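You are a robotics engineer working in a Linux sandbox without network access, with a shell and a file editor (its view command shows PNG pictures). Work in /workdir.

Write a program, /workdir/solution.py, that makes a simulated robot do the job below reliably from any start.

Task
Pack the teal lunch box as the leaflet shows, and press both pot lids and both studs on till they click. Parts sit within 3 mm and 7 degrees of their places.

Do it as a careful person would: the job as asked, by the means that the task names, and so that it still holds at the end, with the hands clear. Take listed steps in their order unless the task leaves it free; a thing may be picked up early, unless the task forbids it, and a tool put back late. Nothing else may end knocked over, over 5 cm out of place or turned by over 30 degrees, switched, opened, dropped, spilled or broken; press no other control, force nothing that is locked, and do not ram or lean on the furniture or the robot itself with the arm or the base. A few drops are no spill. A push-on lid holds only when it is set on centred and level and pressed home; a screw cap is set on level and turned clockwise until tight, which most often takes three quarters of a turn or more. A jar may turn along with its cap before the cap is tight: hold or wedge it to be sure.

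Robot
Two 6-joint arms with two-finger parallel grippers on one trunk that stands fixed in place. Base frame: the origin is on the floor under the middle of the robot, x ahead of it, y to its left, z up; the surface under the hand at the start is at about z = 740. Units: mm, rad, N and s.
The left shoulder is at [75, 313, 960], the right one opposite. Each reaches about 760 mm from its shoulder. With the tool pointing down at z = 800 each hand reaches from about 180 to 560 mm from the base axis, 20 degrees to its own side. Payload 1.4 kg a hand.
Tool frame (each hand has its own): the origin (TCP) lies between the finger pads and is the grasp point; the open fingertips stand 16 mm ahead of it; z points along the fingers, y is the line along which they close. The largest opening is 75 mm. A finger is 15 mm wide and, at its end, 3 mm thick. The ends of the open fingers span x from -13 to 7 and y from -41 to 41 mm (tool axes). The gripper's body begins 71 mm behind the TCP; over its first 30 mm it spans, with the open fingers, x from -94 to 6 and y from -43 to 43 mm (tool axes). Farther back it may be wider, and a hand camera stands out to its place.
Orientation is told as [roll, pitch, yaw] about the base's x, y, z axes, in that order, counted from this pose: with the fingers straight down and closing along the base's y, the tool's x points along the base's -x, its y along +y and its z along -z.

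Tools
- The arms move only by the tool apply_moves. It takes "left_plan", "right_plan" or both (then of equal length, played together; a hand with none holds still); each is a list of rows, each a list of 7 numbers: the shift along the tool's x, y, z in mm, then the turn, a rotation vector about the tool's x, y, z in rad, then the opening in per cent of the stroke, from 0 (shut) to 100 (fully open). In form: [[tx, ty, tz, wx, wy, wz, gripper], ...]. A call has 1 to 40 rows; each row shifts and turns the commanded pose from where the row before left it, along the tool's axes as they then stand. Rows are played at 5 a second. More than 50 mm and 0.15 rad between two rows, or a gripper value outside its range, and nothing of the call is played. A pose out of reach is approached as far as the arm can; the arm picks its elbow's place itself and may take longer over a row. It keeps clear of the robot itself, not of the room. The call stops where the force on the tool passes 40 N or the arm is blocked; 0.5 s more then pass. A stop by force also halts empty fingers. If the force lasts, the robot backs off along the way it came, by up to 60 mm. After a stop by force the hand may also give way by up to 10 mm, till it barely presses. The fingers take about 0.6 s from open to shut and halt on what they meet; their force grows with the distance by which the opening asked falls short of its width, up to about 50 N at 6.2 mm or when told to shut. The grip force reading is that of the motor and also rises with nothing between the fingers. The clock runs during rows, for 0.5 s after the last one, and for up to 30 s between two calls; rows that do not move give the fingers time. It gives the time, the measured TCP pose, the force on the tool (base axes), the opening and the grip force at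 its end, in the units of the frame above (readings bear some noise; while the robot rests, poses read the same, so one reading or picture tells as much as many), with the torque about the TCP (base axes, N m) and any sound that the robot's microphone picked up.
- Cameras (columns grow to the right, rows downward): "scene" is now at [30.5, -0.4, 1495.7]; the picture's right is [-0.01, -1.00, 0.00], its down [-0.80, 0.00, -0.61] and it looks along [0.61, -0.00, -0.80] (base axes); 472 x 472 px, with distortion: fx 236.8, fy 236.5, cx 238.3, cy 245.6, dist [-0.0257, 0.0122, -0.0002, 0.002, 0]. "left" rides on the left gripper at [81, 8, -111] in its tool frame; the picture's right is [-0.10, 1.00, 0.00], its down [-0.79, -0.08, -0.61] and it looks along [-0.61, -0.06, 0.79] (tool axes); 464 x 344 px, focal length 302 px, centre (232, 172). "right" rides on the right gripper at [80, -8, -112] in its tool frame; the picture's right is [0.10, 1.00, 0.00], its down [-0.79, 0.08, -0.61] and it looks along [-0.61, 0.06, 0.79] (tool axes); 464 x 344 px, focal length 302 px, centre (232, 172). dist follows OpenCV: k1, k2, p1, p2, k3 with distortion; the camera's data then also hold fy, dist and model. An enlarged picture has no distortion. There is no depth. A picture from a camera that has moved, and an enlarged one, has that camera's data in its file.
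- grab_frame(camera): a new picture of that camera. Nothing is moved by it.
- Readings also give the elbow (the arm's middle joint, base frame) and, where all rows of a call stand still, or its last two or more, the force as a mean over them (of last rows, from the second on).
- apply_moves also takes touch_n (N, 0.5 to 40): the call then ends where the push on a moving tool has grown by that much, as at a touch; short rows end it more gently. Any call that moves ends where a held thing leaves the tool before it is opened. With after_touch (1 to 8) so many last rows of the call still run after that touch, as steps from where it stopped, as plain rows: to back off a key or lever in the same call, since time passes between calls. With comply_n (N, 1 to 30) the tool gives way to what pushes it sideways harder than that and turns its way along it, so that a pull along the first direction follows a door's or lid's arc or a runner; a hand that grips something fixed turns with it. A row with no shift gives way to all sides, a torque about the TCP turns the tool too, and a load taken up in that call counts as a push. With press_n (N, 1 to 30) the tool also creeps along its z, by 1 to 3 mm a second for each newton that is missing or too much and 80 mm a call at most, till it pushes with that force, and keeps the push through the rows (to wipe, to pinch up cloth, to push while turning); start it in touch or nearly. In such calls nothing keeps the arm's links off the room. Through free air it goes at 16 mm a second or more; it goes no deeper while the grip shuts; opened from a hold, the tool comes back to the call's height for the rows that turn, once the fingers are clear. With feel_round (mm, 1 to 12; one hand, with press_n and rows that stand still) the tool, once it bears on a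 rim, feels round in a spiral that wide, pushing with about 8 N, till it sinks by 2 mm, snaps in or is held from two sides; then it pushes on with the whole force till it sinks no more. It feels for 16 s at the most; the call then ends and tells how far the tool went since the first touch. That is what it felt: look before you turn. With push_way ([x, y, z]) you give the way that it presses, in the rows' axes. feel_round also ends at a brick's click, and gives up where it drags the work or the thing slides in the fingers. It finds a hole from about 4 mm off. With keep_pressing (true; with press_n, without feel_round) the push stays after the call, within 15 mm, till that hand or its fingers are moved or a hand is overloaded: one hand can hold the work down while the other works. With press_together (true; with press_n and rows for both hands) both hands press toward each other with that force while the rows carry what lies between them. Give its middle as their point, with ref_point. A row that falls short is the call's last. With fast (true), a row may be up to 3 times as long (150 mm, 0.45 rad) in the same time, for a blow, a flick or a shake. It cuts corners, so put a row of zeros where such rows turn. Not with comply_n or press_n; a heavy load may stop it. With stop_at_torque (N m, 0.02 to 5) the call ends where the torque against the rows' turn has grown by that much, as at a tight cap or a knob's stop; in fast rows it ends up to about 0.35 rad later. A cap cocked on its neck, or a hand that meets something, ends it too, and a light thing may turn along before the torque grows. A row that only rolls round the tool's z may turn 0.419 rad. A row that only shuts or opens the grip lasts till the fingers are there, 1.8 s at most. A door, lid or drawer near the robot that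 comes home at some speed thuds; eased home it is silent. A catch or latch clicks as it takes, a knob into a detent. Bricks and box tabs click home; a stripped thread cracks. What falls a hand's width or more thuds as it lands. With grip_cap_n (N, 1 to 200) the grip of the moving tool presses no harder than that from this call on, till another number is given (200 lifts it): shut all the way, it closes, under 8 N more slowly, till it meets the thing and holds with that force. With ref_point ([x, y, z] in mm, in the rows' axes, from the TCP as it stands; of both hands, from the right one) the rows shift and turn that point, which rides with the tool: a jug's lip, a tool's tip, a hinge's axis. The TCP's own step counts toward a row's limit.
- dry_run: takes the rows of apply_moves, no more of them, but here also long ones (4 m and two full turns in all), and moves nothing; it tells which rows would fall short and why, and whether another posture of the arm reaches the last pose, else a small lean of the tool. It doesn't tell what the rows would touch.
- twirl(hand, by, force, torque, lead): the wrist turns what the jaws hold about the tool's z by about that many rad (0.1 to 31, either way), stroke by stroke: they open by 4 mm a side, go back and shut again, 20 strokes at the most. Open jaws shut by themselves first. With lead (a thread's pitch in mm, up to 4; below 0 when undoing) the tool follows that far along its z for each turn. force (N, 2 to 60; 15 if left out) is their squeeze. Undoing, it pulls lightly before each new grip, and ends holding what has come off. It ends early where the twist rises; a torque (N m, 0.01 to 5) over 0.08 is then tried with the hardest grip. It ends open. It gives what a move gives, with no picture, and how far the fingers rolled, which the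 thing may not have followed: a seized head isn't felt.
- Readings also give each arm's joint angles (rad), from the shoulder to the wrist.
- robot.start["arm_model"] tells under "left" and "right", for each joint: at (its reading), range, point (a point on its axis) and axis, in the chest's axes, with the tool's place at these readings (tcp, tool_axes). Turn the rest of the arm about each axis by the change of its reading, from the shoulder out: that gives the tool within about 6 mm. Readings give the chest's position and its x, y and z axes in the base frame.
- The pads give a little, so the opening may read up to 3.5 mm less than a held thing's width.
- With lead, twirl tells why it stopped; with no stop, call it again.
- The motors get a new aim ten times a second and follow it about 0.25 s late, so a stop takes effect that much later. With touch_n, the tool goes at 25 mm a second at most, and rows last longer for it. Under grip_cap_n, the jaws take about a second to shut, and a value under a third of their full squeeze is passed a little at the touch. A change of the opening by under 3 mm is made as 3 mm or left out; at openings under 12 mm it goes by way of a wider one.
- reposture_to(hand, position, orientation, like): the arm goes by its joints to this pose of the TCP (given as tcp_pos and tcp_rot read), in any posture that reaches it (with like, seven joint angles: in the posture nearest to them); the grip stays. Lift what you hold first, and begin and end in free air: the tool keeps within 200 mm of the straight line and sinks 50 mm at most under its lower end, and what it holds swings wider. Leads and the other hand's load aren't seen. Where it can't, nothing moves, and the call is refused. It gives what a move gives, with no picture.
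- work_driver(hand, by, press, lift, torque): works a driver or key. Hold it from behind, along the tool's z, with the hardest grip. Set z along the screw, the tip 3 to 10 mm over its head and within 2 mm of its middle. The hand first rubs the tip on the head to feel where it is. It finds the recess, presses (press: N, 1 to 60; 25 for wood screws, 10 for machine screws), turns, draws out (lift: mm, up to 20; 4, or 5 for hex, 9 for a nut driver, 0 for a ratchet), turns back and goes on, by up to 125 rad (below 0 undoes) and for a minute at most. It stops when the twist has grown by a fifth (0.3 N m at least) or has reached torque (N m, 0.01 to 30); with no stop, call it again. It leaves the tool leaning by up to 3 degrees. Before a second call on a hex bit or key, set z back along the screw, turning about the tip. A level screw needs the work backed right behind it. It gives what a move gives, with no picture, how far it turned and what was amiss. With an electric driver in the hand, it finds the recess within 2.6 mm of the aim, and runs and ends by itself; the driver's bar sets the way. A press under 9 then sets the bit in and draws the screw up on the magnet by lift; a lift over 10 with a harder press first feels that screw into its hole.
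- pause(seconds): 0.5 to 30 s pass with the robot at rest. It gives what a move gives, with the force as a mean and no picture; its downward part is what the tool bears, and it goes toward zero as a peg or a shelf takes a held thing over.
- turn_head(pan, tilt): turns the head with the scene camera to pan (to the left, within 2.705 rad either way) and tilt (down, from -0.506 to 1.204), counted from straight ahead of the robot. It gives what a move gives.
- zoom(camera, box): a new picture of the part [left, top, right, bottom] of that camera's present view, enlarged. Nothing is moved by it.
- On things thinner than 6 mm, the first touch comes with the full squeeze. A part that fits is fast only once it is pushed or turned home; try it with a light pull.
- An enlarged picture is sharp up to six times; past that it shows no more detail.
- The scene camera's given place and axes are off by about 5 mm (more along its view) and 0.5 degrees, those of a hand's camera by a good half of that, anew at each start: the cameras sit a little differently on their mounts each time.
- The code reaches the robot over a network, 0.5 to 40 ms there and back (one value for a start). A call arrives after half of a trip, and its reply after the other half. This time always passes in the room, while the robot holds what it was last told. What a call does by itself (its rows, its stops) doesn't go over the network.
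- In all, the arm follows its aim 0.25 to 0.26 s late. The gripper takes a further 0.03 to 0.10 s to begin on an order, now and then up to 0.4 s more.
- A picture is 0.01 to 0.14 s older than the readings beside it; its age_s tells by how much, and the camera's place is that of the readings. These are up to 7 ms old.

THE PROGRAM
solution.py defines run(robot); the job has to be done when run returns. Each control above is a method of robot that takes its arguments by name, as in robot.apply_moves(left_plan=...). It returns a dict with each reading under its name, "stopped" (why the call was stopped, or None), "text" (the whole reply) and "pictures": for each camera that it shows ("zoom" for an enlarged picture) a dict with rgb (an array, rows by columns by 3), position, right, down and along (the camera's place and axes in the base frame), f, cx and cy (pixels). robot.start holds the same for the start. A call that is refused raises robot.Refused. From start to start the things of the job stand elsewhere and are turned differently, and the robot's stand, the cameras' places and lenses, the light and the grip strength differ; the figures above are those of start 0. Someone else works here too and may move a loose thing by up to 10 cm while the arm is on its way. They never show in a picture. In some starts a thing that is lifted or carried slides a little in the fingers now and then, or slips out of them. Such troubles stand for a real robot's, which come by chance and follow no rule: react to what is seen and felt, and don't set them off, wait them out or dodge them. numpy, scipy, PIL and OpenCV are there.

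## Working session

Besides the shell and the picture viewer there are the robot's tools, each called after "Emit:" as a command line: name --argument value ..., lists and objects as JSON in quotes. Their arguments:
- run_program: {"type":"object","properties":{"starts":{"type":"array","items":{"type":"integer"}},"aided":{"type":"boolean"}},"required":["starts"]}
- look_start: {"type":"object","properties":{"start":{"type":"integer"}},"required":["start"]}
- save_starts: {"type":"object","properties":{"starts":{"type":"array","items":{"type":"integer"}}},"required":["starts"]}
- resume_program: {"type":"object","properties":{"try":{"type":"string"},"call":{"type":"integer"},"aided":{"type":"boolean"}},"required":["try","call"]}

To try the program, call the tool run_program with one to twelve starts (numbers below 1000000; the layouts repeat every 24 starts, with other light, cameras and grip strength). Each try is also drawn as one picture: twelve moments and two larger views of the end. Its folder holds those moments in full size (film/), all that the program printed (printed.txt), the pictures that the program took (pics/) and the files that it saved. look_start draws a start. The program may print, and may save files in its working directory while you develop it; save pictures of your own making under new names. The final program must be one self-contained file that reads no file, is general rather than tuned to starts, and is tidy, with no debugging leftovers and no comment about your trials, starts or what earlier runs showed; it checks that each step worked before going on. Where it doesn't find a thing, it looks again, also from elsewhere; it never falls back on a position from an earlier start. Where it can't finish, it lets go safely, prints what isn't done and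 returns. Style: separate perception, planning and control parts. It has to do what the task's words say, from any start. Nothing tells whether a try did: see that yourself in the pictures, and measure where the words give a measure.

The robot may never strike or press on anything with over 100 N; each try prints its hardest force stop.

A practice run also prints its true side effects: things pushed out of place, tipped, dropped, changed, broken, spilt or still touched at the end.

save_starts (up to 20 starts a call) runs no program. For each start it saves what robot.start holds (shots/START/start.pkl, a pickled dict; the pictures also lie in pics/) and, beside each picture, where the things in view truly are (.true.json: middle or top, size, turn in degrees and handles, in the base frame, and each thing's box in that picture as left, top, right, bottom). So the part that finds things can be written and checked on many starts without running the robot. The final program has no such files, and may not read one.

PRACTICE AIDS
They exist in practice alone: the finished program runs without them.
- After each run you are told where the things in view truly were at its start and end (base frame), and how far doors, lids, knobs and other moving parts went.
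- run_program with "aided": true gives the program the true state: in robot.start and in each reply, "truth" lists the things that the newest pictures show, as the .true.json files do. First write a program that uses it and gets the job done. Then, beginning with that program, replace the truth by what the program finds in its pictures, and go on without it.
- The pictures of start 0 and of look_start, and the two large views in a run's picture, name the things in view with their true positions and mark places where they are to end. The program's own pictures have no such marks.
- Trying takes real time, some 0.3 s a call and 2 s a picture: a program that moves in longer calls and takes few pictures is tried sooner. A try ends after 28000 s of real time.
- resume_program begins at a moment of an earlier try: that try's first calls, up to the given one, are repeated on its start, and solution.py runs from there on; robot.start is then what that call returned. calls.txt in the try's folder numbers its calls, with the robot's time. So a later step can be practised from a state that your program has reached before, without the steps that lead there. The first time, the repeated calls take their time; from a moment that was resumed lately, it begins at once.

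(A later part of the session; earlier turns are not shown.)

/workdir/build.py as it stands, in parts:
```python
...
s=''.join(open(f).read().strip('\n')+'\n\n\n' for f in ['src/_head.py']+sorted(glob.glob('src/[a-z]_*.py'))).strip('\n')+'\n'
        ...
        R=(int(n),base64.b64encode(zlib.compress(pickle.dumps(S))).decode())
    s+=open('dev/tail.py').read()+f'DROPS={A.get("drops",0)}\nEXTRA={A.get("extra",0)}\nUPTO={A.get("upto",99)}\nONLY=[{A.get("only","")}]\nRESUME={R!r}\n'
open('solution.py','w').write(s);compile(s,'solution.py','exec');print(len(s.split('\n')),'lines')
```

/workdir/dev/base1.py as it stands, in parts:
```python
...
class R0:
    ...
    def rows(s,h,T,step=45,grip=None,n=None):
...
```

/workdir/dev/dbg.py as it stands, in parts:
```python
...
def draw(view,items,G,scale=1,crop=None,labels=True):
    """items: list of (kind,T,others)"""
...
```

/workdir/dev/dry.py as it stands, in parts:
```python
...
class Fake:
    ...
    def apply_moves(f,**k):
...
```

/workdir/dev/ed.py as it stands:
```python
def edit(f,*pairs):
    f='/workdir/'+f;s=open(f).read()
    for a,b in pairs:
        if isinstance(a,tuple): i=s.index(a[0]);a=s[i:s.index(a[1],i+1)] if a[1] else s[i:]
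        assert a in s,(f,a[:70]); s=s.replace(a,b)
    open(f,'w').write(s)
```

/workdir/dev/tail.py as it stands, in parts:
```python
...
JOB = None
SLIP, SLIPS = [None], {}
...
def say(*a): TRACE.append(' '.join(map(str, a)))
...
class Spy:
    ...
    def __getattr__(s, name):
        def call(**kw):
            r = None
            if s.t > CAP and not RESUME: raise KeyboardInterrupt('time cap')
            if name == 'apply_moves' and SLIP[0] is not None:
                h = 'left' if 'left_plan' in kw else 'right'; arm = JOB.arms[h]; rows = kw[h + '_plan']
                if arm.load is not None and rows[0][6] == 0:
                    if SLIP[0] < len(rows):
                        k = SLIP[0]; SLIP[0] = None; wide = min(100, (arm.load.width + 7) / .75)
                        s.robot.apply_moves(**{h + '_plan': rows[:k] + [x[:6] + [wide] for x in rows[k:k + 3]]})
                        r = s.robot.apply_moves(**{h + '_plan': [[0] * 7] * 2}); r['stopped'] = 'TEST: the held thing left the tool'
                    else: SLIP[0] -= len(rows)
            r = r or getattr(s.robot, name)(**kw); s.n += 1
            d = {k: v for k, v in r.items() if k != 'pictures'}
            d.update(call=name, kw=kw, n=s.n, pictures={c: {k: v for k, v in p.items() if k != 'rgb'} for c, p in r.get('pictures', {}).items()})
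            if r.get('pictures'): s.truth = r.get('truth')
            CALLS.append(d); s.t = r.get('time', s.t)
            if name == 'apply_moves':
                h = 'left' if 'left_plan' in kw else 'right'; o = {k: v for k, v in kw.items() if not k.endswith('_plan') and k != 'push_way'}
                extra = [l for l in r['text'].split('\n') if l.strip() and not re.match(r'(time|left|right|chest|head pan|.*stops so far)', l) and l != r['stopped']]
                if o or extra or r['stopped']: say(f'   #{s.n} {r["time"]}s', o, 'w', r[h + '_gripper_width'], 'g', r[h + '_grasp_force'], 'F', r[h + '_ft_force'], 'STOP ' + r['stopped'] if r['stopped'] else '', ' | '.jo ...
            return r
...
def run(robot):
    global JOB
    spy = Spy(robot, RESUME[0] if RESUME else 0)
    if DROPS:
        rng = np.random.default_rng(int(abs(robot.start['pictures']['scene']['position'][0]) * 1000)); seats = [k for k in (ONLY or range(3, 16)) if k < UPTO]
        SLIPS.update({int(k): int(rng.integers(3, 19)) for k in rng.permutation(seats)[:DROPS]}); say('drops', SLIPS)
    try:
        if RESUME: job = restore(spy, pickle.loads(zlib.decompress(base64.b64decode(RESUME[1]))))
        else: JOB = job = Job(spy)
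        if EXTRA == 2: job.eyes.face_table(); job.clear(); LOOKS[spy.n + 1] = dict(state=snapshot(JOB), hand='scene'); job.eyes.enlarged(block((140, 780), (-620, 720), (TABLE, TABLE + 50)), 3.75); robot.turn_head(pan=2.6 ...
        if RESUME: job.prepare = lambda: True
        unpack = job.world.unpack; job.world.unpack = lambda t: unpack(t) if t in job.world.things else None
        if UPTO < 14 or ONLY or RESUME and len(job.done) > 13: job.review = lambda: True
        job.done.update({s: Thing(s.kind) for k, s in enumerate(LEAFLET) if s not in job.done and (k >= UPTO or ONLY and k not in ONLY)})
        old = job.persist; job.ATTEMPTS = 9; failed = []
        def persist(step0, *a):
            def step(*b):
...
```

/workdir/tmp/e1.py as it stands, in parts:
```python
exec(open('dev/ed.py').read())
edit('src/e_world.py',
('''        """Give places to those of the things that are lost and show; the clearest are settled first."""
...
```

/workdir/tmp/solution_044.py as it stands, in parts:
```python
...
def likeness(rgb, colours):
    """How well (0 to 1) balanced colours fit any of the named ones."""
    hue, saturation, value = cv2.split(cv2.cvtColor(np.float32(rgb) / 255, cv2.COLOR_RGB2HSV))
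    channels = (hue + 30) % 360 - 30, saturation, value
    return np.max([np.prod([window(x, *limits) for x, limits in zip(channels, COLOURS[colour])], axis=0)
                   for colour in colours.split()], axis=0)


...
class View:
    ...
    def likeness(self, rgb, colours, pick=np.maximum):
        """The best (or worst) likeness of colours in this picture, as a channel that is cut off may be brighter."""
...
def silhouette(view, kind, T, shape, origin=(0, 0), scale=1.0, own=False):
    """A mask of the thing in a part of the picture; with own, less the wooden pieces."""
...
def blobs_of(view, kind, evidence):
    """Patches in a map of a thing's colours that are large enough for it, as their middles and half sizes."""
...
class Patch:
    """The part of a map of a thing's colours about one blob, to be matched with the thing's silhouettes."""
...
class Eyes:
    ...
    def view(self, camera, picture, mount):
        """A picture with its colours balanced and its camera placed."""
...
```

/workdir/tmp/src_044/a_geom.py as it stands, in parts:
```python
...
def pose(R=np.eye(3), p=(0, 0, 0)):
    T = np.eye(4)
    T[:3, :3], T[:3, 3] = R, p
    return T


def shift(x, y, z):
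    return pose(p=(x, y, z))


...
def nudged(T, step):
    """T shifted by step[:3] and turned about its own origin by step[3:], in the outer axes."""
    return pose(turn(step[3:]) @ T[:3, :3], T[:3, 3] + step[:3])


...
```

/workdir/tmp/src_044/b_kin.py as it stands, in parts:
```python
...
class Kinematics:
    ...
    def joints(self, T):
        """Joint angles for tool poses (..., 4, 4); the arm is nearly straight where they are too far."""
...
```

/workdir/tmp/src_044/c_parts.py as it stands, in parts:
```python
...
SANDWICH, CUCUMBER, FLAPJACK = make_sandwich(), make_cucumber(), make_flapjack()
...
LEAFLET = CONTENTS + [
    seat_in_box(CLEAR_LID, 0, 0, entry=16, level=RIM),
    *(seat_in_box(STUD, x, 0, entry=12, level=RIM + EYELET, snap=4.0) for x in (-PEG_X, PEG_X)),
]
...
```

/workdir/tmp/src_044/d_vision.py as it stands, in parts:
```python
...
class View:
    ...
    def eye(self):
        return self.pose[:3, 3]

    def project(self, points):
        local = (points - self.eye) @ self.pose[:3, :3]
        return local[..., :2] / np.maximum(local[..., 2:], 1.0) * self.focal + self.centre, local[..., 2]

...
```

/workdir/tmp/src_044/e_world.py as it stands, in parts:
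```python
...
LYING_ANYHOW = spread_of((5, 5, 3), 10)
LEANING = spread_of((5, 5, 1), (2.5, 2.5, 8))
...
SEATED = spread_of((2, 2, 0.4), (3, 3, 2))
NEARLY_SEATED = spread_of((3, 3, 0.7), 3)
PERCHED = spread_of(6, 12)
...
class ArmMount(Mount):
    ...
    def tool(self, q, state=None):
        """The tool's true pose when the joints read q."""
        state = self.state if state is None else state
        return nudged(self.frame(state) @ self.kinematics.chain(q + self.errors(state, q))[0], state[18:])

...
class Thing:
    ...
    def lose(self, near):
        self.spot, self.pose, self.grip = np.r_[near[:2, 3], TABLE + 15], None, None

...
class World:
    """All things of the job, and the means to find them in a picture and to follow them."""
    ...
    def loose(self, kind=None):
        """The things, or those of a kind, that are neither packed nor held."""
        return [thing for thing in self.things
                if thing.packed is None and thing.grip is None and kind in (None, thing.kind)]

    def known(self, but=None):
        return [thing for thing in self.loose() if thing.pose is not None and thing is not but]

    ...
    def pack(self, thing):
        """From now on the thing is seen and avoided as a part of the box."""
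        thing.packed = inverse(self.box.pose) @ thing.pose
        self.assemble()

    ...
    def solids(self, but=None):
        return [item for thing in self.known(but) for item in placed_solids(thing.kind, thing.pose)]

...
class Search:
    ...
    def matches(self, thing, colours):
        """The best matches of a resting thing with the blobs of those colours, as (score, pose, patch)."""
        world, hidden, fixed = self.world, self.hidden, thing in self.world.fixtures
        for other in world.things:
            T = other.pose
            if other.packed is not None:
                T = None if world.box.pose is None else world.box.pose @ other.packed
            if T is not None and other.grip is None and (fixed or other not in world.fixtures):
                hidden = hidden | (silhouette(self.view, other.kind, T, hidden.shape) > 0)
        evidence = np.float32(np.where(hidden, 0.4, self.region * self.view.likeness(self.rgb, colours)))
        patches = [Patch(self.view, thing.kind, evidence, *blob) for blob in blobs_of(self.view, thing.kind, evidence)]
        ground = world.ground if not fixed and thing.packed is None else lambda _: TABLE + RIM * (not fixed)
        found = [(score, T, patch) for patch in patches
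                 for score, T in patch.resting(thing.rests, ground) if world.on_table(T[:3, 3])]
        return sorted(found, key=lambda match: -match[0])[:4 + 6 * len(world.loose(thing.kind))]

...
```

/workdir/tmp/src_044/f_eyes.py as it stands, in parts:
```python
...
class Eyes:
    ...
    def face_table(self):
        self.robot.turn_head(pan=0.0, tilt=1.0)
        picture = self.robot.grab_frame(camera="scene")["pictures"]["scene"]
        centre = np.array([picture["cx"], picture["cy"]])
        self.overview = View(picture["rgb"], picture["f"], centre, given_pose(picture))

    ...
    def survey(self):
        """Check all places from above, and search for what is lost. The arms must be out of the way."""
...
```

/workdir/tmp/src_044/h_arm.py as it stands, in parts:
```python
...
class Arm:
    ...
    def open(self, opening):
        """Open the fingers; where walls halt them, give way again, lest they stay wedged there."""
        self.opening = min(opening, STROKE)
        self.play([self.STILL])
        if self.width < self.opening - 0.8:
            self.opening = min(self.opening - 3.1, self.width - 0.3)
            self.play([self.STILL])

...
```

View /workdir/tmp/a.png

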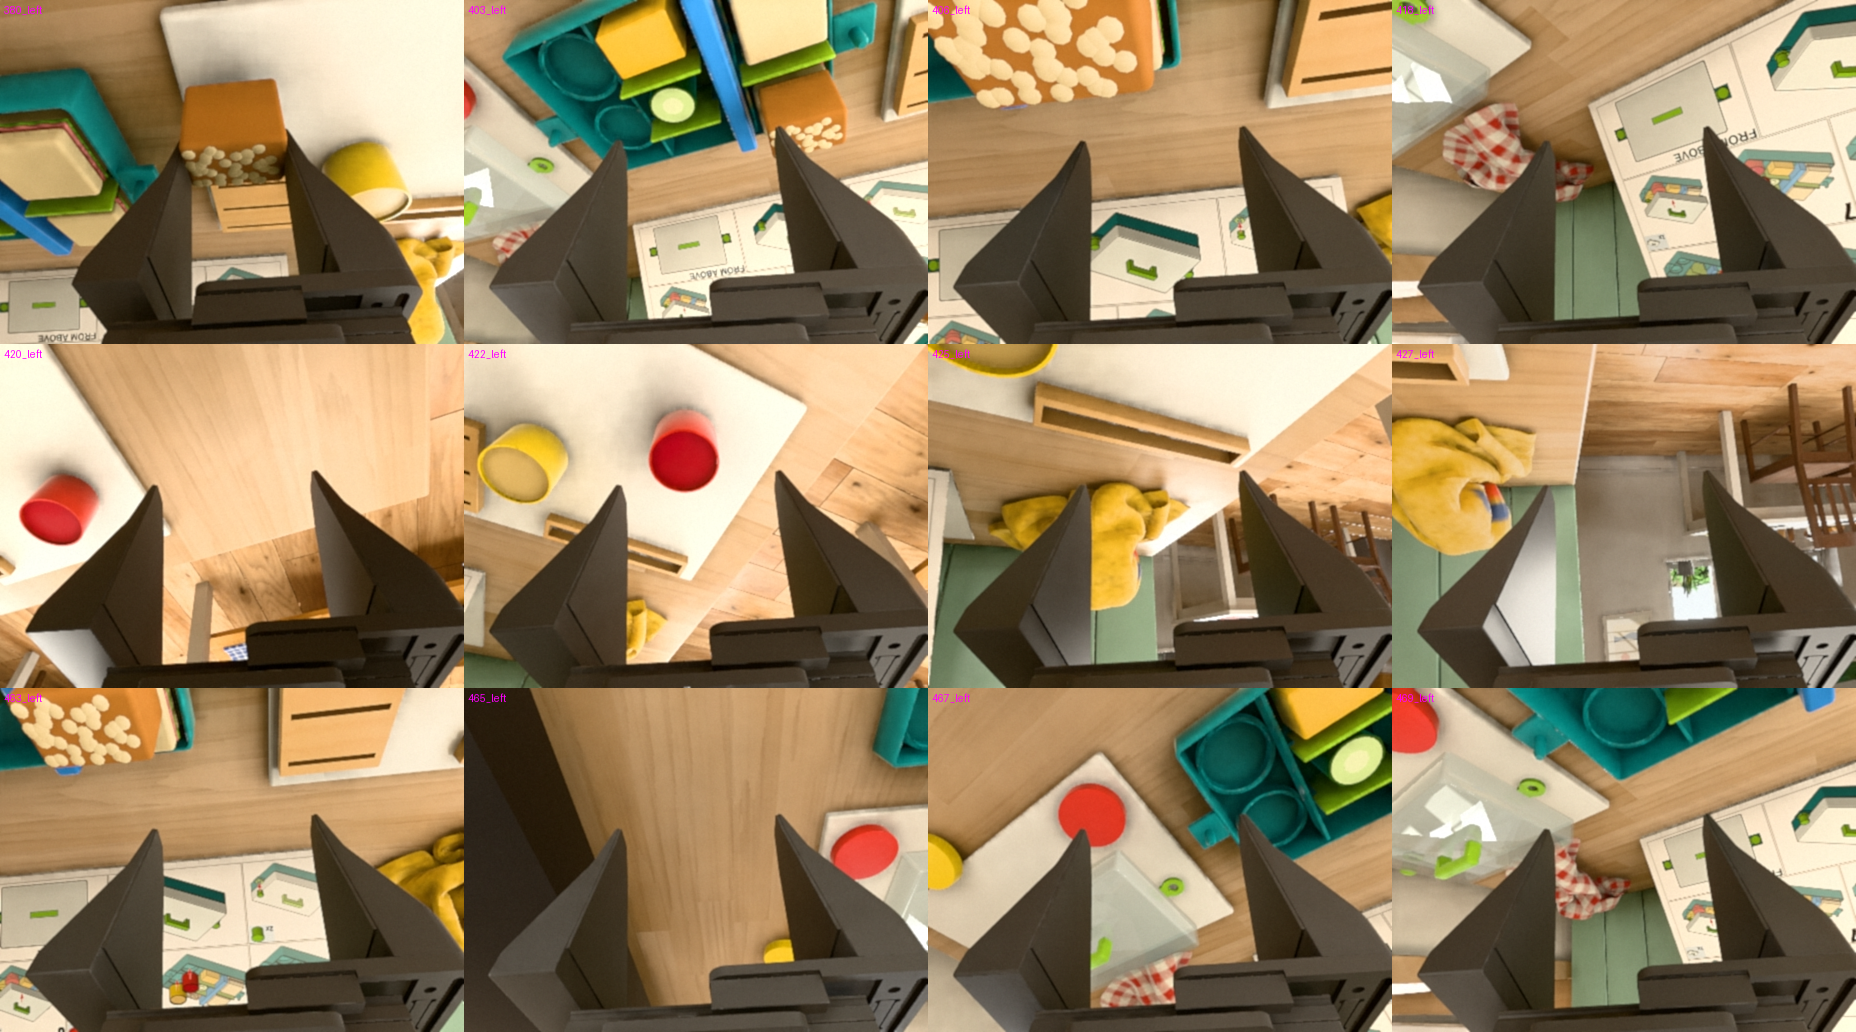

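```bash
cd /workdir; cat > dev/r208.py <<'E'
from rp import *
import rp, json
D='/workdir/runs/044_start208/pics/'
def pic(n):
    f=glob.glob(D+'%03d_*.png'%n)[0]; d=json.load(open(f[:-3]+'json')); d['rgb']=cv2.imread(f)[:,:,::-1].copy(); return d
class Fake:
    q=[]
    def turn_head(s,**k): pass
    def grab_frame(s,camera):
        d=pic(s.q.pop(0)); d.setdefault('f',d.get('fx')); return {'pictures':{camera:d}}
    def zoom(s,**k): return {'pictures':{'zoom':pic(s.q.pop(0))}}
class J: pass
def setup():
    r=Fake(); W=World(); E=Eyes(r,W); rp.JOB=j=J(); j.world=W; j.robot=r; r.n=0
    rp.snapshot=lambda j:None
    r.q=[2]; E.face_table(); r.q=list(range(32,40)); E.survey()
    used=[]
    for seat in LEAFLET[:8]:
        t=next(t for t in W.loose(seat.kind)); t.pose=W.box.pose@seat.place; W.pack(t)
    f=W.loose(FLAPJACK)[0]; f.handled=True; f.lose(shift(489,238,900))
    return r,W,E,f
if __name__=='__main__':
    r,W,E,f=setup()
    bf=rp.best_fit;L=[]
    def bf2(view,kind,T,spread,others,tries):
        g=bf(view,kind,T,spread,others,tries)
        if kind is FLAPJACK: L.append((tries,[k for k in 'LYING_LEVEL LEANING LYING_ANYHOW PERCHED SEATED NEARLY_SEATED'.split() if abs(vars(rp)[k][2,2]-spread[2,2])<1e-6 and abs(vars(rp)[k][3,3]-spread[3,3])<1e-9],T,g))
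        return g
    rp.best_fit=bf2
    got=[];old=E.enlarged;E.enlarged=lambda *a: got.append(old(*a)) or got[-1]
    r.q=list(range(385,393)); E.survey(); seen=set()
    for tries,nm,T,g in L:
        key=(tries,*(g.pose[:3,3]/4).round(),round(g.quality*20))
        if g.quality>.3 and key not in seen: seen.add(key);print(tries,*nm,T[:3,3].round(),'->',g.pose[:3,3].round(),'up',g.pose[2,:3].round(1),'yaw %.0f'%np.degrees(np.arctan2(g.pose[1,0],g.pose[0,0])),'q %.2f n %d'%(g.quality,g.count))
    print('box',W.box.pose[:3,3],'flap',None if f.pose is None else f.pose[:3,3], f.doubtful)
    v=got[0]; im=draw(v,[(t.kind,t.pose,W.solids(but=t)) for t in W.known()],vars(rp),1)
    c=v.project(np.array([489,238,811.]))[0].astype(int); im=im[c[1]-130:c[1]+130,c[0]-170:c[0]+170]
    cv2.imwrite('/workdir/tmp/a.png',cv2.resize(im[:,:,::-1],None,fx=3,fy=3,interpolation=cv2.INTER_CUBIC))
E
cd dev; time python3 r208.py; sed -n 1,284p ../src/c_parts.py | grep -n -i -A8 "flapjack =\|^LEAFLET"
```

```text
0 LYING_LEVEL [ 574. -324.  762.] -> [ 577. -323.  762.] up [ 0. -0.  1.] yaw 1 q 0.34 n 56
0 LYING_LEVEL [ 713. -114.  756.] -> [ 713. -113.  756.] up [0. 1. 0.] yaw -3 q 0.39 n 66
0 LYING_LEVEL [ 706. -118.  762.] -> [ 713. -117.  762.] up [ 0. -0.  1.] yaw -5 q 0.39 n 64
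4 LYING_LEVEL [ 574. -324.  762.] -> [ 577. -323.  762.] up [ 0. -0.  1.] yaw 0 q 0.35 n 56
4 LYING_ANYHOW [ 574. -324.  762.] -> [ 576. -321.  763.] up [0.1 0.1 1. ] yaw 2 q 0.37 n 56
4 LYING_LEVEL [ 571. -322.  764.] -> [ 575. -321.  764.] up [-1. -0.  0.] yaw -9 q 0.31 n 54
4 LYING_ANYHOW [ 571. -322.  764.] -> [ 565. -316.  773.] up [-1.   0.   0.2] yaw 8 q 0.34 n 53
4 LEANING [ 567. -320.  769.] -> [ 572. -327.  769.] up [-0.9 -0.4  0. ] yaw -86 q 0.35 n 65
4 LYING_LEVEL [ 713. -114.  756.] -> [ 713. -112.  756.] up [0. 1. 0.] yaw -3 q 0.42 n 66
4 LYING_LEVEL [ 574. -326.  756.] -> [ 562. -323.  756.] up [0. 1. 0.] yaw 0 q 0.58 n 44
4 LYING_ANYHOW [ 574. -326.  756.] -> [ 554. -318.  767.] up [-0.  1.  0.] yaw -0 q 0.58 n 44
4 LEANING [ 570. -324.  761.] -> [ 575. -320.  761.] up [ 0.   1.  -0.3] yaw 1 q 0.36 n 70
4 LYING_LEVEL [ 706. -118.  762.] -> [ 713. -117.  762.] up [ 0. -0.  1.] yaw -6 q 0.37 n 64
4 LYING_ANYHOW [ 706. -118.  762.] -> [ 712. -118.  763.] up [ 0.  -0.1  1. ] yaw -5 q 0.38 n 64
4 PERCHED [ 571. -322.  764.] -> [ 549. -315.  772.] up [-0.9  0.2  0.3] yaw 40 q 0.54 n 43
4 PERCHED [ 563. -318.  773.] -> [ 568. -320.  769.] up [-1.  -0.1  0.2] yaw -23 q 0.39 n 62
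4 PERCHED [ 562. -319.  772.] -> [ 560. -319.  772.] up [-0.6  0.6 -0.5] yaw -47 q 0.47 n 62
4 PERCHED [ 563. -320.  770.] -> [ 558. -320.  770.] up [0.4 0.8 0.5] yaw 12 q 0.51 n 62
4 PERCHED [ 563. -320.  771.] -> [ 548. -316.  779.] up [ 0.9 -0.2 -0.4] yaw 62 q 0.49 n 62
box [458.  163.8 740. ] flap None False
212:SANDWICH, CUCUMBER, FLAPJACK = make_sandwich(), make_cucumber(), make_flapjack()
213-RED_POT, YELLOW_POT = make_pot("red", "jam"), make_pot("yellow", "bread")
214-RED_LID, YELLOW_LID = make_pot_lid("red"), make_pot_lid("yellow")
215-STUD, CLEAR_LID, BOX = make_stud(), make_lid(), make_box()
216-FOOD_BOARD, LID_BOARD = make_food_board(), make_board("lid board", sides=2)
217-
218-
219-@dataclass(eq=False)
220-class Seat:
--
250:LEAFLET = CONTENTS + [
251-    seat_in_box(CLEAR_LID, 0, 0, entry=16, level=RIM),
252-    *(seat_in_box(STUD, x, 0, entry=12, level=RIM + EYELET, snap=4.0) for x in (-PEG_X, PEG_X)),
253-]
254-
255-COUNTER = np.array([(x, y, z) for z in (TABLE, 905) for x, y in (  # the kitchen's worktop, from the table's middle
256-    (500, -532), (20, -532), (-55, -550), (-112, -585), (-152, -650), (-175, -760), (-175, -1200), (500, -1200))])
257-PLATFORM = block((-200, 152), (-480, 480), (815, 895))  # the slab that carries the arms
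258-
real	0m43.105s
user	0m42.927s
sys	0m0.446s
```

View /workdir/tmp/a.png

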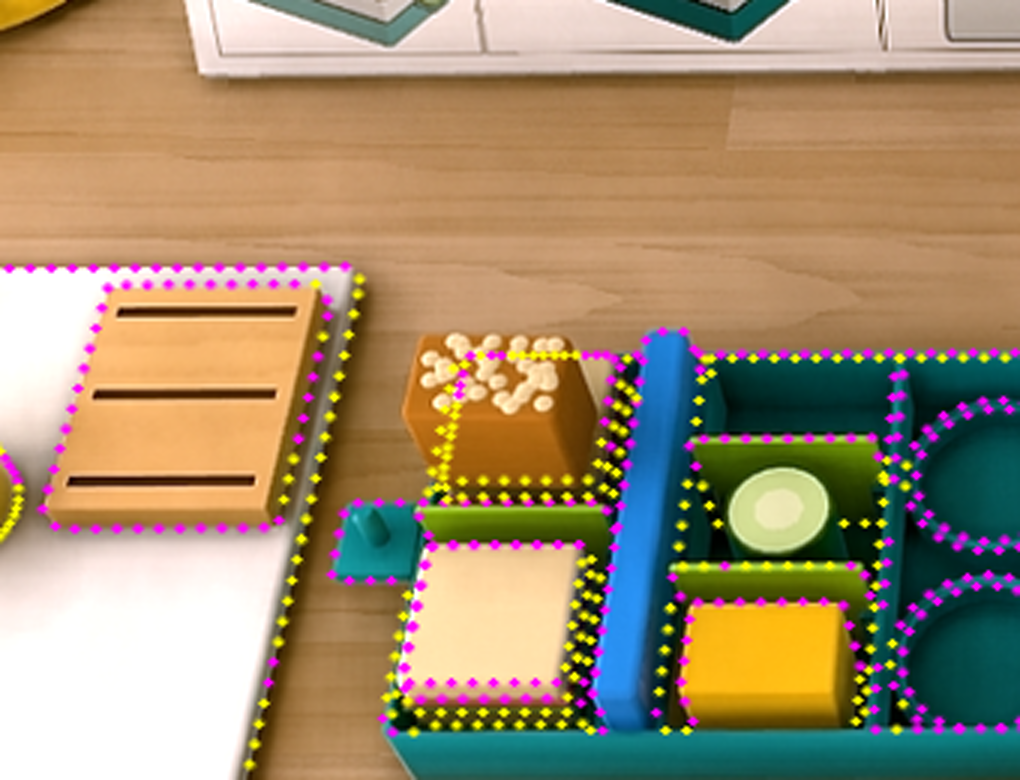

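```bash
cd /workdir; grep -n -A16 "def make_flapjack" src/c_parts.py; sed -n 1,75p src/c_parts.py; nproc
```

```text
123:def make_flapjack():
124-    kind = Kind("flapjack", (48, 32, 43), "brown", two_way=False, squeeze=GENTLE)
125-    kind.mark = np.array([[(x, y, 21.5) for x in range(-18, 19, 2)] for y in range(-10, 11, 2)])
126-    return kind.piece(block(both(47.4), both(31.8), both(43), 3.0), "brown crumb")
127-
128-
129-def make_cucumber():
130-    kind = Kind("cucumber", (34.7, 34.7, 44), PEEL, ROUND, squeeze=GENTLE)
131-    skin = cylinder(17.35, both(44), 0.0, count=36)
132-    kind.solid(skin, "green").outline(skin, PEEL)
133-    return kind.outline(ring(15.9, 22.05), "flesh mint glare").outline(ring(15.9, -22.05), "flesh mint glare")
134-
135-
136-def make_pot(colour, filling):
137-    kind = Kind(colour + " pot", (52, 52, 42), f"{colour} {filling}", ROUND, two_way=False, topples=False, squeeze=15.0)
138-    kind.piece(np.vstack([ring(26, 21), ring(24.7, -20), ring(23.7, -21)]), colour).mark = hollow(24.3, 21)
139-    return kind.outline(ring(24.3, 21.05), kind.colours, "crease")
# ----------------------------------------------------------------------------------------------
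# The parts, as convex pieces in their own axes (mm)
# ----------------------------------------------------------------------------------------------

TABLE = 740.0
ROUND = 24  # a round part is treated as having this many like sides
PEEL = "green pale"  # so thin a skin that the flesh shows just inside its edge


@dataclass(eq=False)
class Kind:
    """Shape, colours and handling of one kind of thing."""
    name: str
    size: tuple  # of the block or cylinder about the origin that the fingers take
    colours: str  # the names of those that its surface shows
    sides: int = 2  # how many turns about z leave it looking the same
    two_way: bool = True  # the same upside down
    topples: bool = True  # may lie on its side or its top even before it is handled
    squeeze: float = 25.0  # N
    outlines: list = field(default_factory=list)  # (corners, colour, style of the edge)
    solids: list = field(default_factory=list)  # (Solid, colour)
    seats: list = field(default_factory=list)  # (kind, pose) of what it is made to hold
    mark: np.ndarray = None  # rows of points on the one end that has oats on it or is hollow

    def solid(self, corners, colour=None):
        self.solids.append((Solid(corners), colour))
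        return self

    def outline(self, corners, colour, style="outer"):
        self.outlines.append((corners, colour, style))
        return self

    def piece(self, corners, colour):
        return self.solid(corners, colour).outline(corners, colour)

    def joined(self, parts):
        """The kind of thing that this one makes with other kinds in their poses on it."""
        whole = replace(self, outlines=list(self.outlines), solids=list(self.solids))
        for kind, T in parts:
            whole.outlines += [(apply(T, corners), colour, style) for corners, colour, style in kind.outlines]
            whole.solids += [(Solid(apply(T, solid.corners)), colour) for solid, colour in kind.solids]
        return whole

    def squashed(self, axis, share):
        """The same, pressed to a share of its width along an axis."""
        squash = pose(np.eye(3) - (1 - share) * np.outer(axis, axis))
        return replace(self, outlines=[], solids=[]).joined([(self, squash)])

    @cached_property
    def corners(self):
        points = np.vstack([solid.corners for solid, _ in self.solids])
        return points[ConvexHull(points).vertices]

    @cached_property
    def skin(self):
        return np.vstack([surface_points(solid.corners, np.clip(self.radius / 8, 5, 10)) for solid, _ in self.solids])

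    @property
    def soft(self):
        return self.squeeze == GENTLE

    @cached_property
    def radius(self):
        return np.linalg.norm(self.corners, axis=1).max()

    @cached_property
    def symmetries(self):
        return np.array([spin(EZ, 360 * k / self.sides) @ spin(EX, flip)
                         for flip in (0, 180)[:1 + self.two_way] for k in range(self.sides)])

    @cached_property
    def rests(self):
        """The ways in which it can lie on a level top, upright first."""
        lying = [spin(EX, 90)] + [spin(EY, 90)] * (self.sides == 2) + [spin(EX, 180)] * (not self.two_way)
        return [T for T in [np.eye(4)] + lying if self.steadiness(T) > 0.15]
2
```

```bash
cd /workdir
grep -n "Kind(" src/c_parts.py; python3 - <<'E'
exec(open('dev/ed.py').read())
edit('src/e_world.py',('''        world, hidden, fixed = self.world, self.hidden, thing in self.world.fixtures
        for other in world.things:
''','''        world, view, fixed = self.world, self.view, thing in self.world.fixtures
        evidence = np.float32(np.where(self.hidden, 0.4, self.region * view.likeness(self.rgb, colours)))
        for other in world.things:
'''),('''                hidden = hidden | (silhouette(self.view, other.kind, T, hidden.shape) > 0)
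        evidence = np.float32(np.where(hidden, 0.4, self.region * self.view.likeness(self.rgb, colours)))
        patches = [Patch(self.view, thing.kind, evidence, *blob) for blob in blobs_of(self.view, thing.kind, evidence)]
''','''                if (there := silhouette(view, other.kind, T, evidence.shape) > 0).any():
                    foreign = 1 - view.likeness(self.rgb[there][None], other.kind.colours)[0]  # it may lie on top
                    evidence[there] = np.maximum(evidence[there] * foreign * thing.handled, 0.4)
        patches = [Patch(view, thing.kind, evidence, *blob) for blob in blobs_of(view, thing.kind, evidence)]
'''))
E
cd dev; time python3 r208.py
```

```text
99:    return Kind(name, size, colour, **traits).piece(block(*map(both, size), edge), colour)
103:    kind = Kind(name, (width, width, height), colour, sides=ROUND, **traits)
113:    kind = Kind("sandwich", (52, 52, 46), "crumb ham green", sides=4, squeeze=GENTLE)
124:    kind = Kind("flapjack", (48, 32, 43), "brown", two_way=False, squeeze=GENTLE)
130:    kind = Kind("cucumber", (34.7, 34.7, 44), PEEL, ROUND, squeeze=GENTLE)
137:    kind = Kind(colour + " pot", (52, 52, 42), f"{colour} {filling}", ROUND, two_way=False, topples=False, squeeze=15.0)
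148:    kind = Kind("stud", (20, 20, 20), "lime", sides=ROUND, two_way=False, squeeze=40.0)
157:    kind = Kind("clear lid", (68.7, 13.2, 11.2), "lime", two_way=False, topples=False, squeeze=45.0)
168:    kind = Kind("lunch box", (217.8, 146, RIM), "teal", sides=1, two_way=False, topples=False)
192:    kind = Kind(name, (308.6, 228, BOARD), "white", sides=sides, two_way=False, topples=False)
278:    kind = Kind("fingertips", (60, STROKE, 40), "black")
0 LYING_LEVEL [ 574. -324.  762.] -> [ 577. -323.  762.] up [ 0. -0.  1.] yaw 1 q 0.34 n 56
0 LYING_LEVEL [ 713. -114.  756.] -> [ 713. -113.  756.] up [0. 1. 0.] yaw -3 q 0.39 n 66
0 LYING_LEVEL [ 706. -118.  762.] -> [ 713. -117.  762.] up [ 0. -0.  1.] yaw -5 q 0.39 n 64
4 LYING_LEVEL [ 574. -324.  762.] -> [ 577. -323.  762.] up [ 0. -0.  1.] yaw 0 q 0.35 n 56
4 LYING_ANYHOW [ 574. -324.  762.] -> [ 576. -321.  763.] up [0.1 0.1 1. ] yaw 2 q 0.37 n 56
4 LYING_LEVEL [ 571. -322.  764.] -> [ 575. -321.  764.] up [-1. -0.  0.] yaw -9 q 0.31 n 54
4 LYING_ANYHOW [ 571. -322.  764.] -> [ 565. -316.  773.] up [-1.   0.   0.2] yaw 8 q 0.34 n 53
4 LEANING [ 567. -320.  769.] -> [ 572. -327.  769.] up [-0.9 -0.4  0. ] yaw -86 q 0.35 n 65
4 LYING_LEVEL [ 713. -114.  756.] -> [ 713. -112.  756.] up [0. 1. 0.] yaw -3 q 0.42 n 66
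4 LYING_LEVEL [ 574. -326.  756.] -> [ 562. -323.  756.] up [0. 1. 0.] yaw 0 q 0.58 n 44
4 LYING_ANYHOW [ 574. -326.  756.] -> [ 554. -318.  767.] up [-0.  1.  0.] yaw -0 q 0.58 n 44
4 LEANING [ 570. -324.  761.] -> [ 575. -320.  761.] up [ 0.   1.  -0.3] yaw 1 q 0.36 n 70
4 LYING_LEVEL [ 706. -118.  762.] -> [ 713. -117.  762.] up [ 0. -0.  1.] yaw -6 q 0.37 n 64
4 LYING_ANYHOW [ 706. -118.  762.] -> [ 712. -118.  763.] up [ 0.  -0.1  1. ] yaw -5 q 0.38 n 64
4 PERCHED [482. 242. 811.] -> [481. 240. 812.] up [-0. -0.  1.] yaw 88 q 0.81 n 68
4 PERCHED [ 562. -319.  772.] -> [ 560. -319.  772.] up [-0.6  0.6 -0.5] yaw -47 q 0.47 n 62
4 PERCHED [ 563. -320.  770.] -> [ 558. -320.  770.] up [0.4 0.8 0.5] yaw 12 q 0.51 n 62
4 PERCHED [ 563. -320.  771.] -> [ 548. -316.  779.] up [ 0.9 -0.2 -0.4] yaw 62 q 0.49 n 62
box [458.  163.8 740. ] flap [480.9 239.8 811.8] True
real	0m35.733s
user	0m35.664s
sys	0m0.401s
```

```bash
cd /workdir; python3 - <<'E'
exec(open('dev/ed.py').read())
edit('dev/tail.py',('''                if arm.load is not None and rows[0][6] == 0:
''','''                if EXTRA == 4:
                    if arm.load is not None and rows[0][6] == 0 and len(rows) > 3:
                        A, best = arm.aim, (99, 0); tops = [(JOB.world.box.pose @ t.packed)[:2, 3] for t in JOB.world.things if t.packed is not None and t.kind.soft]
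                        for k, x in enumerate(rows):
                            A = A @ nudged(np.eye(4), np.array(x[:6])); P = (arm.mount.tool(arm.mount.kinematics.joints(A)) @ arm.load.grip)[:2, 3]
                            best = min([best] + [(np.linalg.norm(P - p), k) for p in tops])
                        if best[0] < 30:
                            SLIP[0] = None; wide = min(100, (arm.load.width + 7) / .75)
                            s.robot.apply_moves(**{h + '_plan': rows[:best[1] + 1] + [[0] * 7, [0] * 6 + [wide], [0] * 6 + [wide]]})
                            r = s.robot.apply_moves(**{h + '_plan': [[0] * 6 + [wide]]}); r['stopped'] = 'TEST: the held thing left the tool'
                elif arm.load is not None and rows[0][6] == 0:
'''),('''    try:
        if RESUME: job =''','''    if EXTRA == 4: SLIPS.update(dict.fromkeys((6, 8, 9) if int(abs(robot.start['pictures']['scene']['position'][0]) * 1000) % 2 else (7, 8, 10), 1)); say('drops', SLIPS)
    try:
        if RESUME: job ='''))
E
sed -n 228,254p src/c_parts.py; python3 build.py extra=4 upto=11; cat dev/sum.sh
```

```text
    def __str__(self):
        return self.kind.name

    @property
    def place(self):
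        """Its pose in the box."""
        return self.pose if self.base is None else self.base.pose @ self.pose


def seat_in_box(kind, x, y, entry=0.0, yaw=0.0, level=FLOOR, snap=0.0):
    return Seat(kind, kind.standing(shift(x, y, 0) @ spin(EZ, yaw), level), entry, snap)


POTS = [seat_in_box(kind, POT_X, y, entry=11.6) for kind, y in ((RED_POT, -POT_Y), (YELLOW_POT, POT_Y))]
CONTENTS = [
    *(seat_in_box(DIVIDER, x, y, entry=30) for x, y in ((-74.6, 0), (9.6, 24), (9.6, -24))),
    seat_in_box(ICE_PACK, -32.4, 0, entry=30, yaw=90),
    *(seat_in_box(SANDWICH, -74.5, y) for y in (36.8, -36.8)),
    *(seat_in_box(kind, 9.6, y) for kind, y in ((CHEESE, -48), (CUCUMBER, 0), (FLAPJACK, 48))),
    *POTS,
    *(Seat(lid, shift(0, 0, 18), 9.0, 2.0, pot) for lid, pot in zip((RED_LID, YELLOW_LID), POTS)),
]
LEAFLET = CONTENTS + [
    seat_in_box(CLEAR_LID, 0, 0, entry=16, level=RIM),
    *(seat_in_box(STUD, x, 0, entry=12, level=RIM + EYELET, snap=4.0) for x in (-PEG_X, PEG_X)),
]

2900 lines
#!/bin/bash
# sum.sh RUN... : one line per carry
for r in "$@"; do echo "#### $r"; python3 - $r <<'P'
import sys,re
out=[]
for l in open(f'/workdir/runs/{sys.argv[1]}/trace.txt'):
    l=l.rstrip()
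    if l.startswith('=='): out.append('\n'+re.sub(r'^== | t=.*','',l)+':')
    elif l.startswith('  take'): m=re.search(r'(left|right) at (\[.*\]) (w\d+) lean(\d+) skew(\S+) cost(\S+) ?(VIA)?',l);out.append(f" {m[1][0]} {m[3]} L{m[4]}"+('' if m[5]=='0/0' else ' s'+m[5])+(' VIA' if m[7] else ''))
    elif l.startswith('   insert'): out.append(' X'*l.count(' X')+(' insFAIL' if 'False' in l[-6:] else ''))
    elif l.startswith('   press') or 'heard' in l and '>' in l:
        F=re.findall(r'F(-?\d+)',l)
        if 'heard' in l: out.append(f' snapF{F[0]}')
        if l.endswith('False'): out.append(' NOSNAP '+' '.join(F))
    elif l.startswith('  sits'): v=[float(x) for x in re.findall(r'-?\d+\.\d*',l)];out.append(f" {'ok' if 'True' in l else 'OFF'}({v[0]},{v[1]}"+(f',z{v[2]}' if abs(v[2])>.6 else '')+(f',a{max(map(abs,v[3:]))}' if max(map(abs,v[3:]))>1.5 else '')+')')
    elif l.startswith('  inspect') and '|' in l: out.append(' '+l[l.index('|'):])
    elif re.search('RECOV|TROUBLE|GIVE|SCOUT|HANDOVER|search (?!...lunbox)|END|^time|thud|Error|lost: \\[.[a-z]',l): out.append(' {'+l.strip()[:150]+'}')
    elif 'held[False' in l: out.append(' heldFalse#'+re.search(r'#(\d+)',l)[1])
    elif 'held[True' in l:
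        v=[float(x) for x in re.findall(r'-?\d+\.\d*',re.search(r'held\[True \S+ \[(.*?)\]',l)[1])]
        if max(map(abs,v))>4: out.append(' slid#'+re.search(r'#(\d+)',l)[1]+str(v).replace(' ',''))
print(''.join(out).strip().replace('\n',' ## '))
P
done
```

Emit:
run_program --starts '[208,200,202,207]' --aided true

```text
start 208: the program ran to its end; ended at 953 s after 570 calls; force stops 0; side effects: none; picture: runs/045_start208/film.png
truly, at the start (base frame, mm): teal lunch box middle [465.0, 162.0, 765.0], turned -90.0 degrees; ice pack middle [568.0, 537.0, 775.0], turned -90.0 degrees; divider middle [496.0, 365.0, 775.0], turned -90.0 degrees; divider middle [531.0, 365.0, 775.0], turned -90.0 degrees; divider middle [566.0, 365.0, 775.0], turned -90.0 degrees; ham sandwich middle [560.0, 660.0, 768.0], turned 164.0 degrees; ham sandwich middle [278.0, 198.0, 763.0], turned 43.0 degrees; cheese block middle [375.0, 434.0, 772.0], turned 67.0 degrees; flapjack middle [408.0, 357.0, 771.0], turned -90.0 degrees; cucumber chunk middle [681.0, 464.0, 762.0], turned 140.0 degrees; red pot middle [429.0, 554.0, 771.0], turned 8.0 degrees; yellow pot middle [492.0, 443.0, 771.0], turned -90.0 degrees; clear lunch box lid middle [516.0, -153.0, 778.0], turned -90.0 degrees; red pot lid middle [402.0, -38.0, 756.0], turned -90.0 degrees; yellow pot lid middle [345.0, -207.0, 752.0], turned -9.0 degrees; press stud middle [532.0, -327.0, 750.0], turned -81.0 degrees
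truly, at the end (base frame, mm): teal lunch box middle [465.0, 163.0, 765.0], turned -90.0 degrees; ice pack middle [466.0, 196.0, 769.0], turned 180.0 degrees; divider middle [466.0, 238.0, 769.0], turned -90.0 degrees; divider middle [490.0, 153.0, 769.0], turned -90.0 degrees; divider middle [441.0, 153.0, 769.0], turned -90.0 degrees; ham sandwich middle [427.0, 239.0, 767.0], turned 0.0 degrees; ham sandwich middle [502.0, 237.0, 767.0], turned -90.0 degrees; cheese block middle [417.0, 154.0, 766.0], turned -90.0 degrees; flapjack middle [497.0, 233.0, 811.0], turned -90.0 degrees; cucumber chunk middle [463.0, 154.0, 766.0], turned 110.0 degrees; red pot middle [430.0, 88.0, 765.0], turned -61.0 degrees; yellow pot middle [500.0, 89.0, 765.0], turned -142.0 degrees; clear lunch box lid middle [516.0, -153.0, 778.0], turned -90.0 degrees; red pot lid middle [402.0, -38.0, 756.0], turned -90.0 degrees; yellow pot lid middle [345.0, -207.0, 752.0], turned -9.0 degrees; press stud middle [532.0, -327.0, 750.0], turned -81.0 degrees
Trying again: the left arm was stopped: TEST: the held thing left the tool
Trying again: the flapjack cannot be taken where it lies
Trying again: the flapjack cannot be taken where it lies
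Trying again: no flapjack is found
GAVE UP flapjack
Trying again: the left arm was stopped: TEST: the held thing left the tool

start 200: the program ran to its end; ended at 513 s after 391 calls; force stops 0; side effects: none; picture: runs/045_start200/film.png
truly, at the start (base frame, mm): teal lunch box middle [462.0, 63.0, 765.0], turned -88.0 degrees; ice pack middle [505.0, 509.0, 775.0], turned -98.0 degrees; divider middle [496.0, 265.0, 775.0], turned -90.0 degrees; divider middle [531.0, 265.0, 775.0], turned -90.0 degrees; divider middle [566.0, 265.0, 775.0], turned -90.0 degrees; ham sandwich middle [186.0, 314.0, 763.0], turned -107.0 degrees; ham sandwich middle [391.0, 433.0, 773.0], turned 174.0 degrees; cheese block middle [323.0, 180.0, 762.0], turned 92.0 degrees; flapjack middle [408.0, 257.0, 771.0], turned -90.0 degrees; cucumber chunk middle [660.0, 329.0, 762.0], turned -10.0 degrees; red pot middle [346.0, 561.0, 761.0], turned -76.0 degrees; yellow pot middle [492.0, 343.0, 771.0], turned -90.0 degrees; clear lunch box lid middle [516.0, -253.0, 778.0], turned -90.0 degrees; red pot lid middle [402.0, -138.0, 756.0], turned -90.0 degrees; yellow pot lid middle [402.0, -218.0, 756.0], turned -90.0 degrees; press stud middle [332.0, -335.0, 750.0], turned -158.0 degrees
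truly, at the end (base frame, mm): teal lunch box middle [462.0, 65.0, 765.0], turned -88.0 degrees; ice pack middle [460.0, 97.0, 769.0], turned -178.0 degrees; divider middle [460.0, 140.0, 769.0], turned -88.0 degrees; divider middle [487.0, 56.0, 769.0], turned -88.0 degrees; divider middle [439.0, 55.0, 769.0], turned -88.0 degrees; ham sandwich middle [424.0, 139.0, 767.0], turned 2.0 degrees; ham sandwich middle [497.0, 140.0, 767.0], turned 3.0 degrees; cheese block middle [415.0, 55.0, 766.0], turned 92.0 degrees; flapjack middle [511.0, 57.0, 765.0], turned -88.0 degrees; cucumber chunk middle [461.0, 56.0, 766.0], turned -24.0 degrees; red pot middle [430.0, -10.0, 765.0], turned 51.0 degrees; yellow pot middle [499.0, -9.0, 765.0], turned -173.0 degrees; clear lunch box lid middle [516.0, -253.0, 778.0], turned -90.0 degrees; red pot lid middle [402.0, -138.0, 756.0], turned -90.0 degrees; yellow pot lid middle [402.0, -218.0, 756.0], turned -90.0 degrees; press stud middle [332.0, -335.0, 750.0], turned -158.0 degrees
Trying again: the left arm was stopped: stopped in row 1 (left hand): the held thing left the tool; the commanded pose is now the measured one
Trying again: the left arm was stopped: TEST: the held thing left the tool

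start 202: the program ran to its end; ended at 654 s after 520 calls; force stops 0; side effects: none; picture: runs/045_start202/film.png
truly, at the start (base frame, mm): teal lunch box middle [515.0, 12.0, 765.0], turned -90.0 degrees; ice pack middle [470.0, 464.0, 775.0], turned 96.0 degrees; divider middle [556.0, 214.0, 775.0], turned -91.0 degrees; divider middle [591.0, 214.0, 775.0], turned -91.0 degrees; divider middle [626.0, 213.0, 775.0], turned -91.0 degrees; ham sandwich middle [398.0, 372.0, 768.0], turned -28.0 degrees; ham sandwich middle [316.0, 131.0, 763.0], turned 165.0 degrees; cheese block middle [346.0, 270.0, 762.0], turned -99.0 degrees; flapjack middle [468.0, 209.0, 771.0], turned -91.0 degrees; cucumber chunk middle [528.0, 436.0, 772.0], turned -102.0 degrees; red pot middle [396.0, 496.0, 761.0], turned 122.0 degrees; yellow pot middle [554.0, 293.0, 771.0], turned -91.0 degrees; clear lunch box lid middle [566.0, -303.0, 778.0], turned -90.0 degrees; red pot lid middle [452.0, -188.0, 756.0], turned -90.0 degrees; yellow pot lid middle [425.0, -347.0, 756.0], turned -35.0 degrees; press stud middle [358.0, -124.0, 750.0], turned -70.0 degrees
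truly, at the end (base frame, mm): teal lunch box middle [513.0, 16.0, 765.0], turned -90.0 degrees; ice pack middle [514.0, 48.0, 769.0], turned 0.0 degrees; divider middle [513.0, 91.0, 769.0], turned -90.0 degrees; divider middle [537.0, 7.0, 769.0], turned -90.0 degrees; divider middle [489.0, 7.0, 769.0], turned -90.0 degrees; ham sandwich middle [477.0, 90.0, 767.0], turned 90.0 degrees; ham sandwich middle [550.0, 92.0, 767.0], turned -90.0 degrees; cheese block middle [465.0, 8.0, 766.0], turned -90.0 degrees; flapjack middle [561.0, 6.0, 765.0], turned -90.0 degrees; cucumber chunk middle [513.0, 7.0, 766.0], turned 14.0 degrees; red pot middle [478.0, -58.0, 765.0], turned -29.0 degrees; yellow pot middle [548.0, -59.0, 765.0], turned -52.0 degrees; clear lunch box lid middle [566.0, -303.0, 778.0], turned -90.0 degrees; red pot lid middle [452.0, -188.0, 756.0], turned -90.0 degrees; yellow pot lid middle [425.0, -347.0, 756.0], turned -35.0 degrees; press stud middle [358.0, -124.0, 750.0], turned -70.0 degrees
Trying again: the left arm was stopped: TEST: the held thing left the tool
Trying again: the left arm was stopped: TEST: the held thing left the tool
Trying again: the left arm was stopped: TEST: the held thing left the tool
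Trying again: the right arm was stopped: stopped in row 5 (right hand): the held thing left the tool; the commanded pose is now the measured one

start 207: the program ran to its end; ended at 662 s after 463 calls; force stops 0; side effects: none; picture: runs/045_start207/film.png
truly, at the start (base frame, mm): teal lunch box middle [465.0, 62.0, 765.0], turned -90.0 degrees; ice pack middle [568.0, 437.0, 775.0], turned -90.0 degrees; divider middle [496.0, 265.0, 775.0], turned -90.0 degrees; divider middle [531.0, 265.0, 775.0], turned -90.0 degrees; divider middle [566.0, 265.0, 775.0], turned -90.0 degrees; ham sandwich middle [263.0, 167.0, 763.0], turned 19.0 degrees; ham sandwich middle [620.0, 305.0, 769.0], turned 167.0 degrees; cheese block middle [370.0, 395.0, 772.0], turned 34.0 degrees; flapjack middle [408.0, 257.0, 771.0], turned -90.0 degrees; cucumber chunk middle [460.0, 496.0, 772.0], turned 170.0 degrees; red pot middle [367.0, 495.0, 771.0], turned -154.0 degrees; yellow pot middle [492.0, 343.0, 771.0], turned -90.0 degrees; clear lunch box lid middle [518.0, -249.0, 778.0], turned -87.0 degrees; red pot lid middle [397.0, -141.0, 756.0], turned -87.0 degrees; yellow pot lid middle [402.0, -221.0, 756.0], turned -87.0 degrees; press stud middle [453.0, -446.0, 750.0], turned 14.0 degrees
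truly, at the end (base frame, mm): teal lunch box middle [466.0, 63.0, 765.0], turned -90.0 degrees; ice pack middle [466.0, 96.0, 769.0], turned 180.0 degrees; divider middle [466.0, 137.0, 769.0], turned -90.0 degrees; divider middle [489.0, 53.0, 769.0], turned -90.0 degrees; divider middle [442.0, 53.0, 769.0], turned -90.0 degrees; ham sandwich middle [503.0, 138.0, 767.0], turned 1.0 degrees; ham sandwich middle [429.0, 136.0, 767.0], turned 90.0 degrees; cheese block middle [418.0, 53.0, 766.0], turned -90.0 degrees; flapjack middle [514.0, 54.0, 765.0], turned -90.0 degrees; cucumber chunk middle [464.0, 53.0, 766.0], turned -19.0 degrees; red pot middle [430.0, -11.0, 765.0], turned 151.0 degrees; yellow pot middle [500.0, -11.0, 765.0], turned -83.0 degrees; clear lunch box lid middle [518.0, -249.0, 778.0], turned -87.0 degrees; red pot lid middle [397.0, -141.0, 756.0], turned -87.0 degrees; yellow pot lid middle [402.0, -221.0, 756.0], turned -87.0 degrees; press stud middle [453.0, -446.0, 750.0], turned 14.0 degrees
Trying again: the left arm was stopped: TEST: the held thing left the tool
Trying again: the left arm was stopped: TEST: the held thing left the tool
Trying again: the left arm was stopped: TEST: the held thing left the tool
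```

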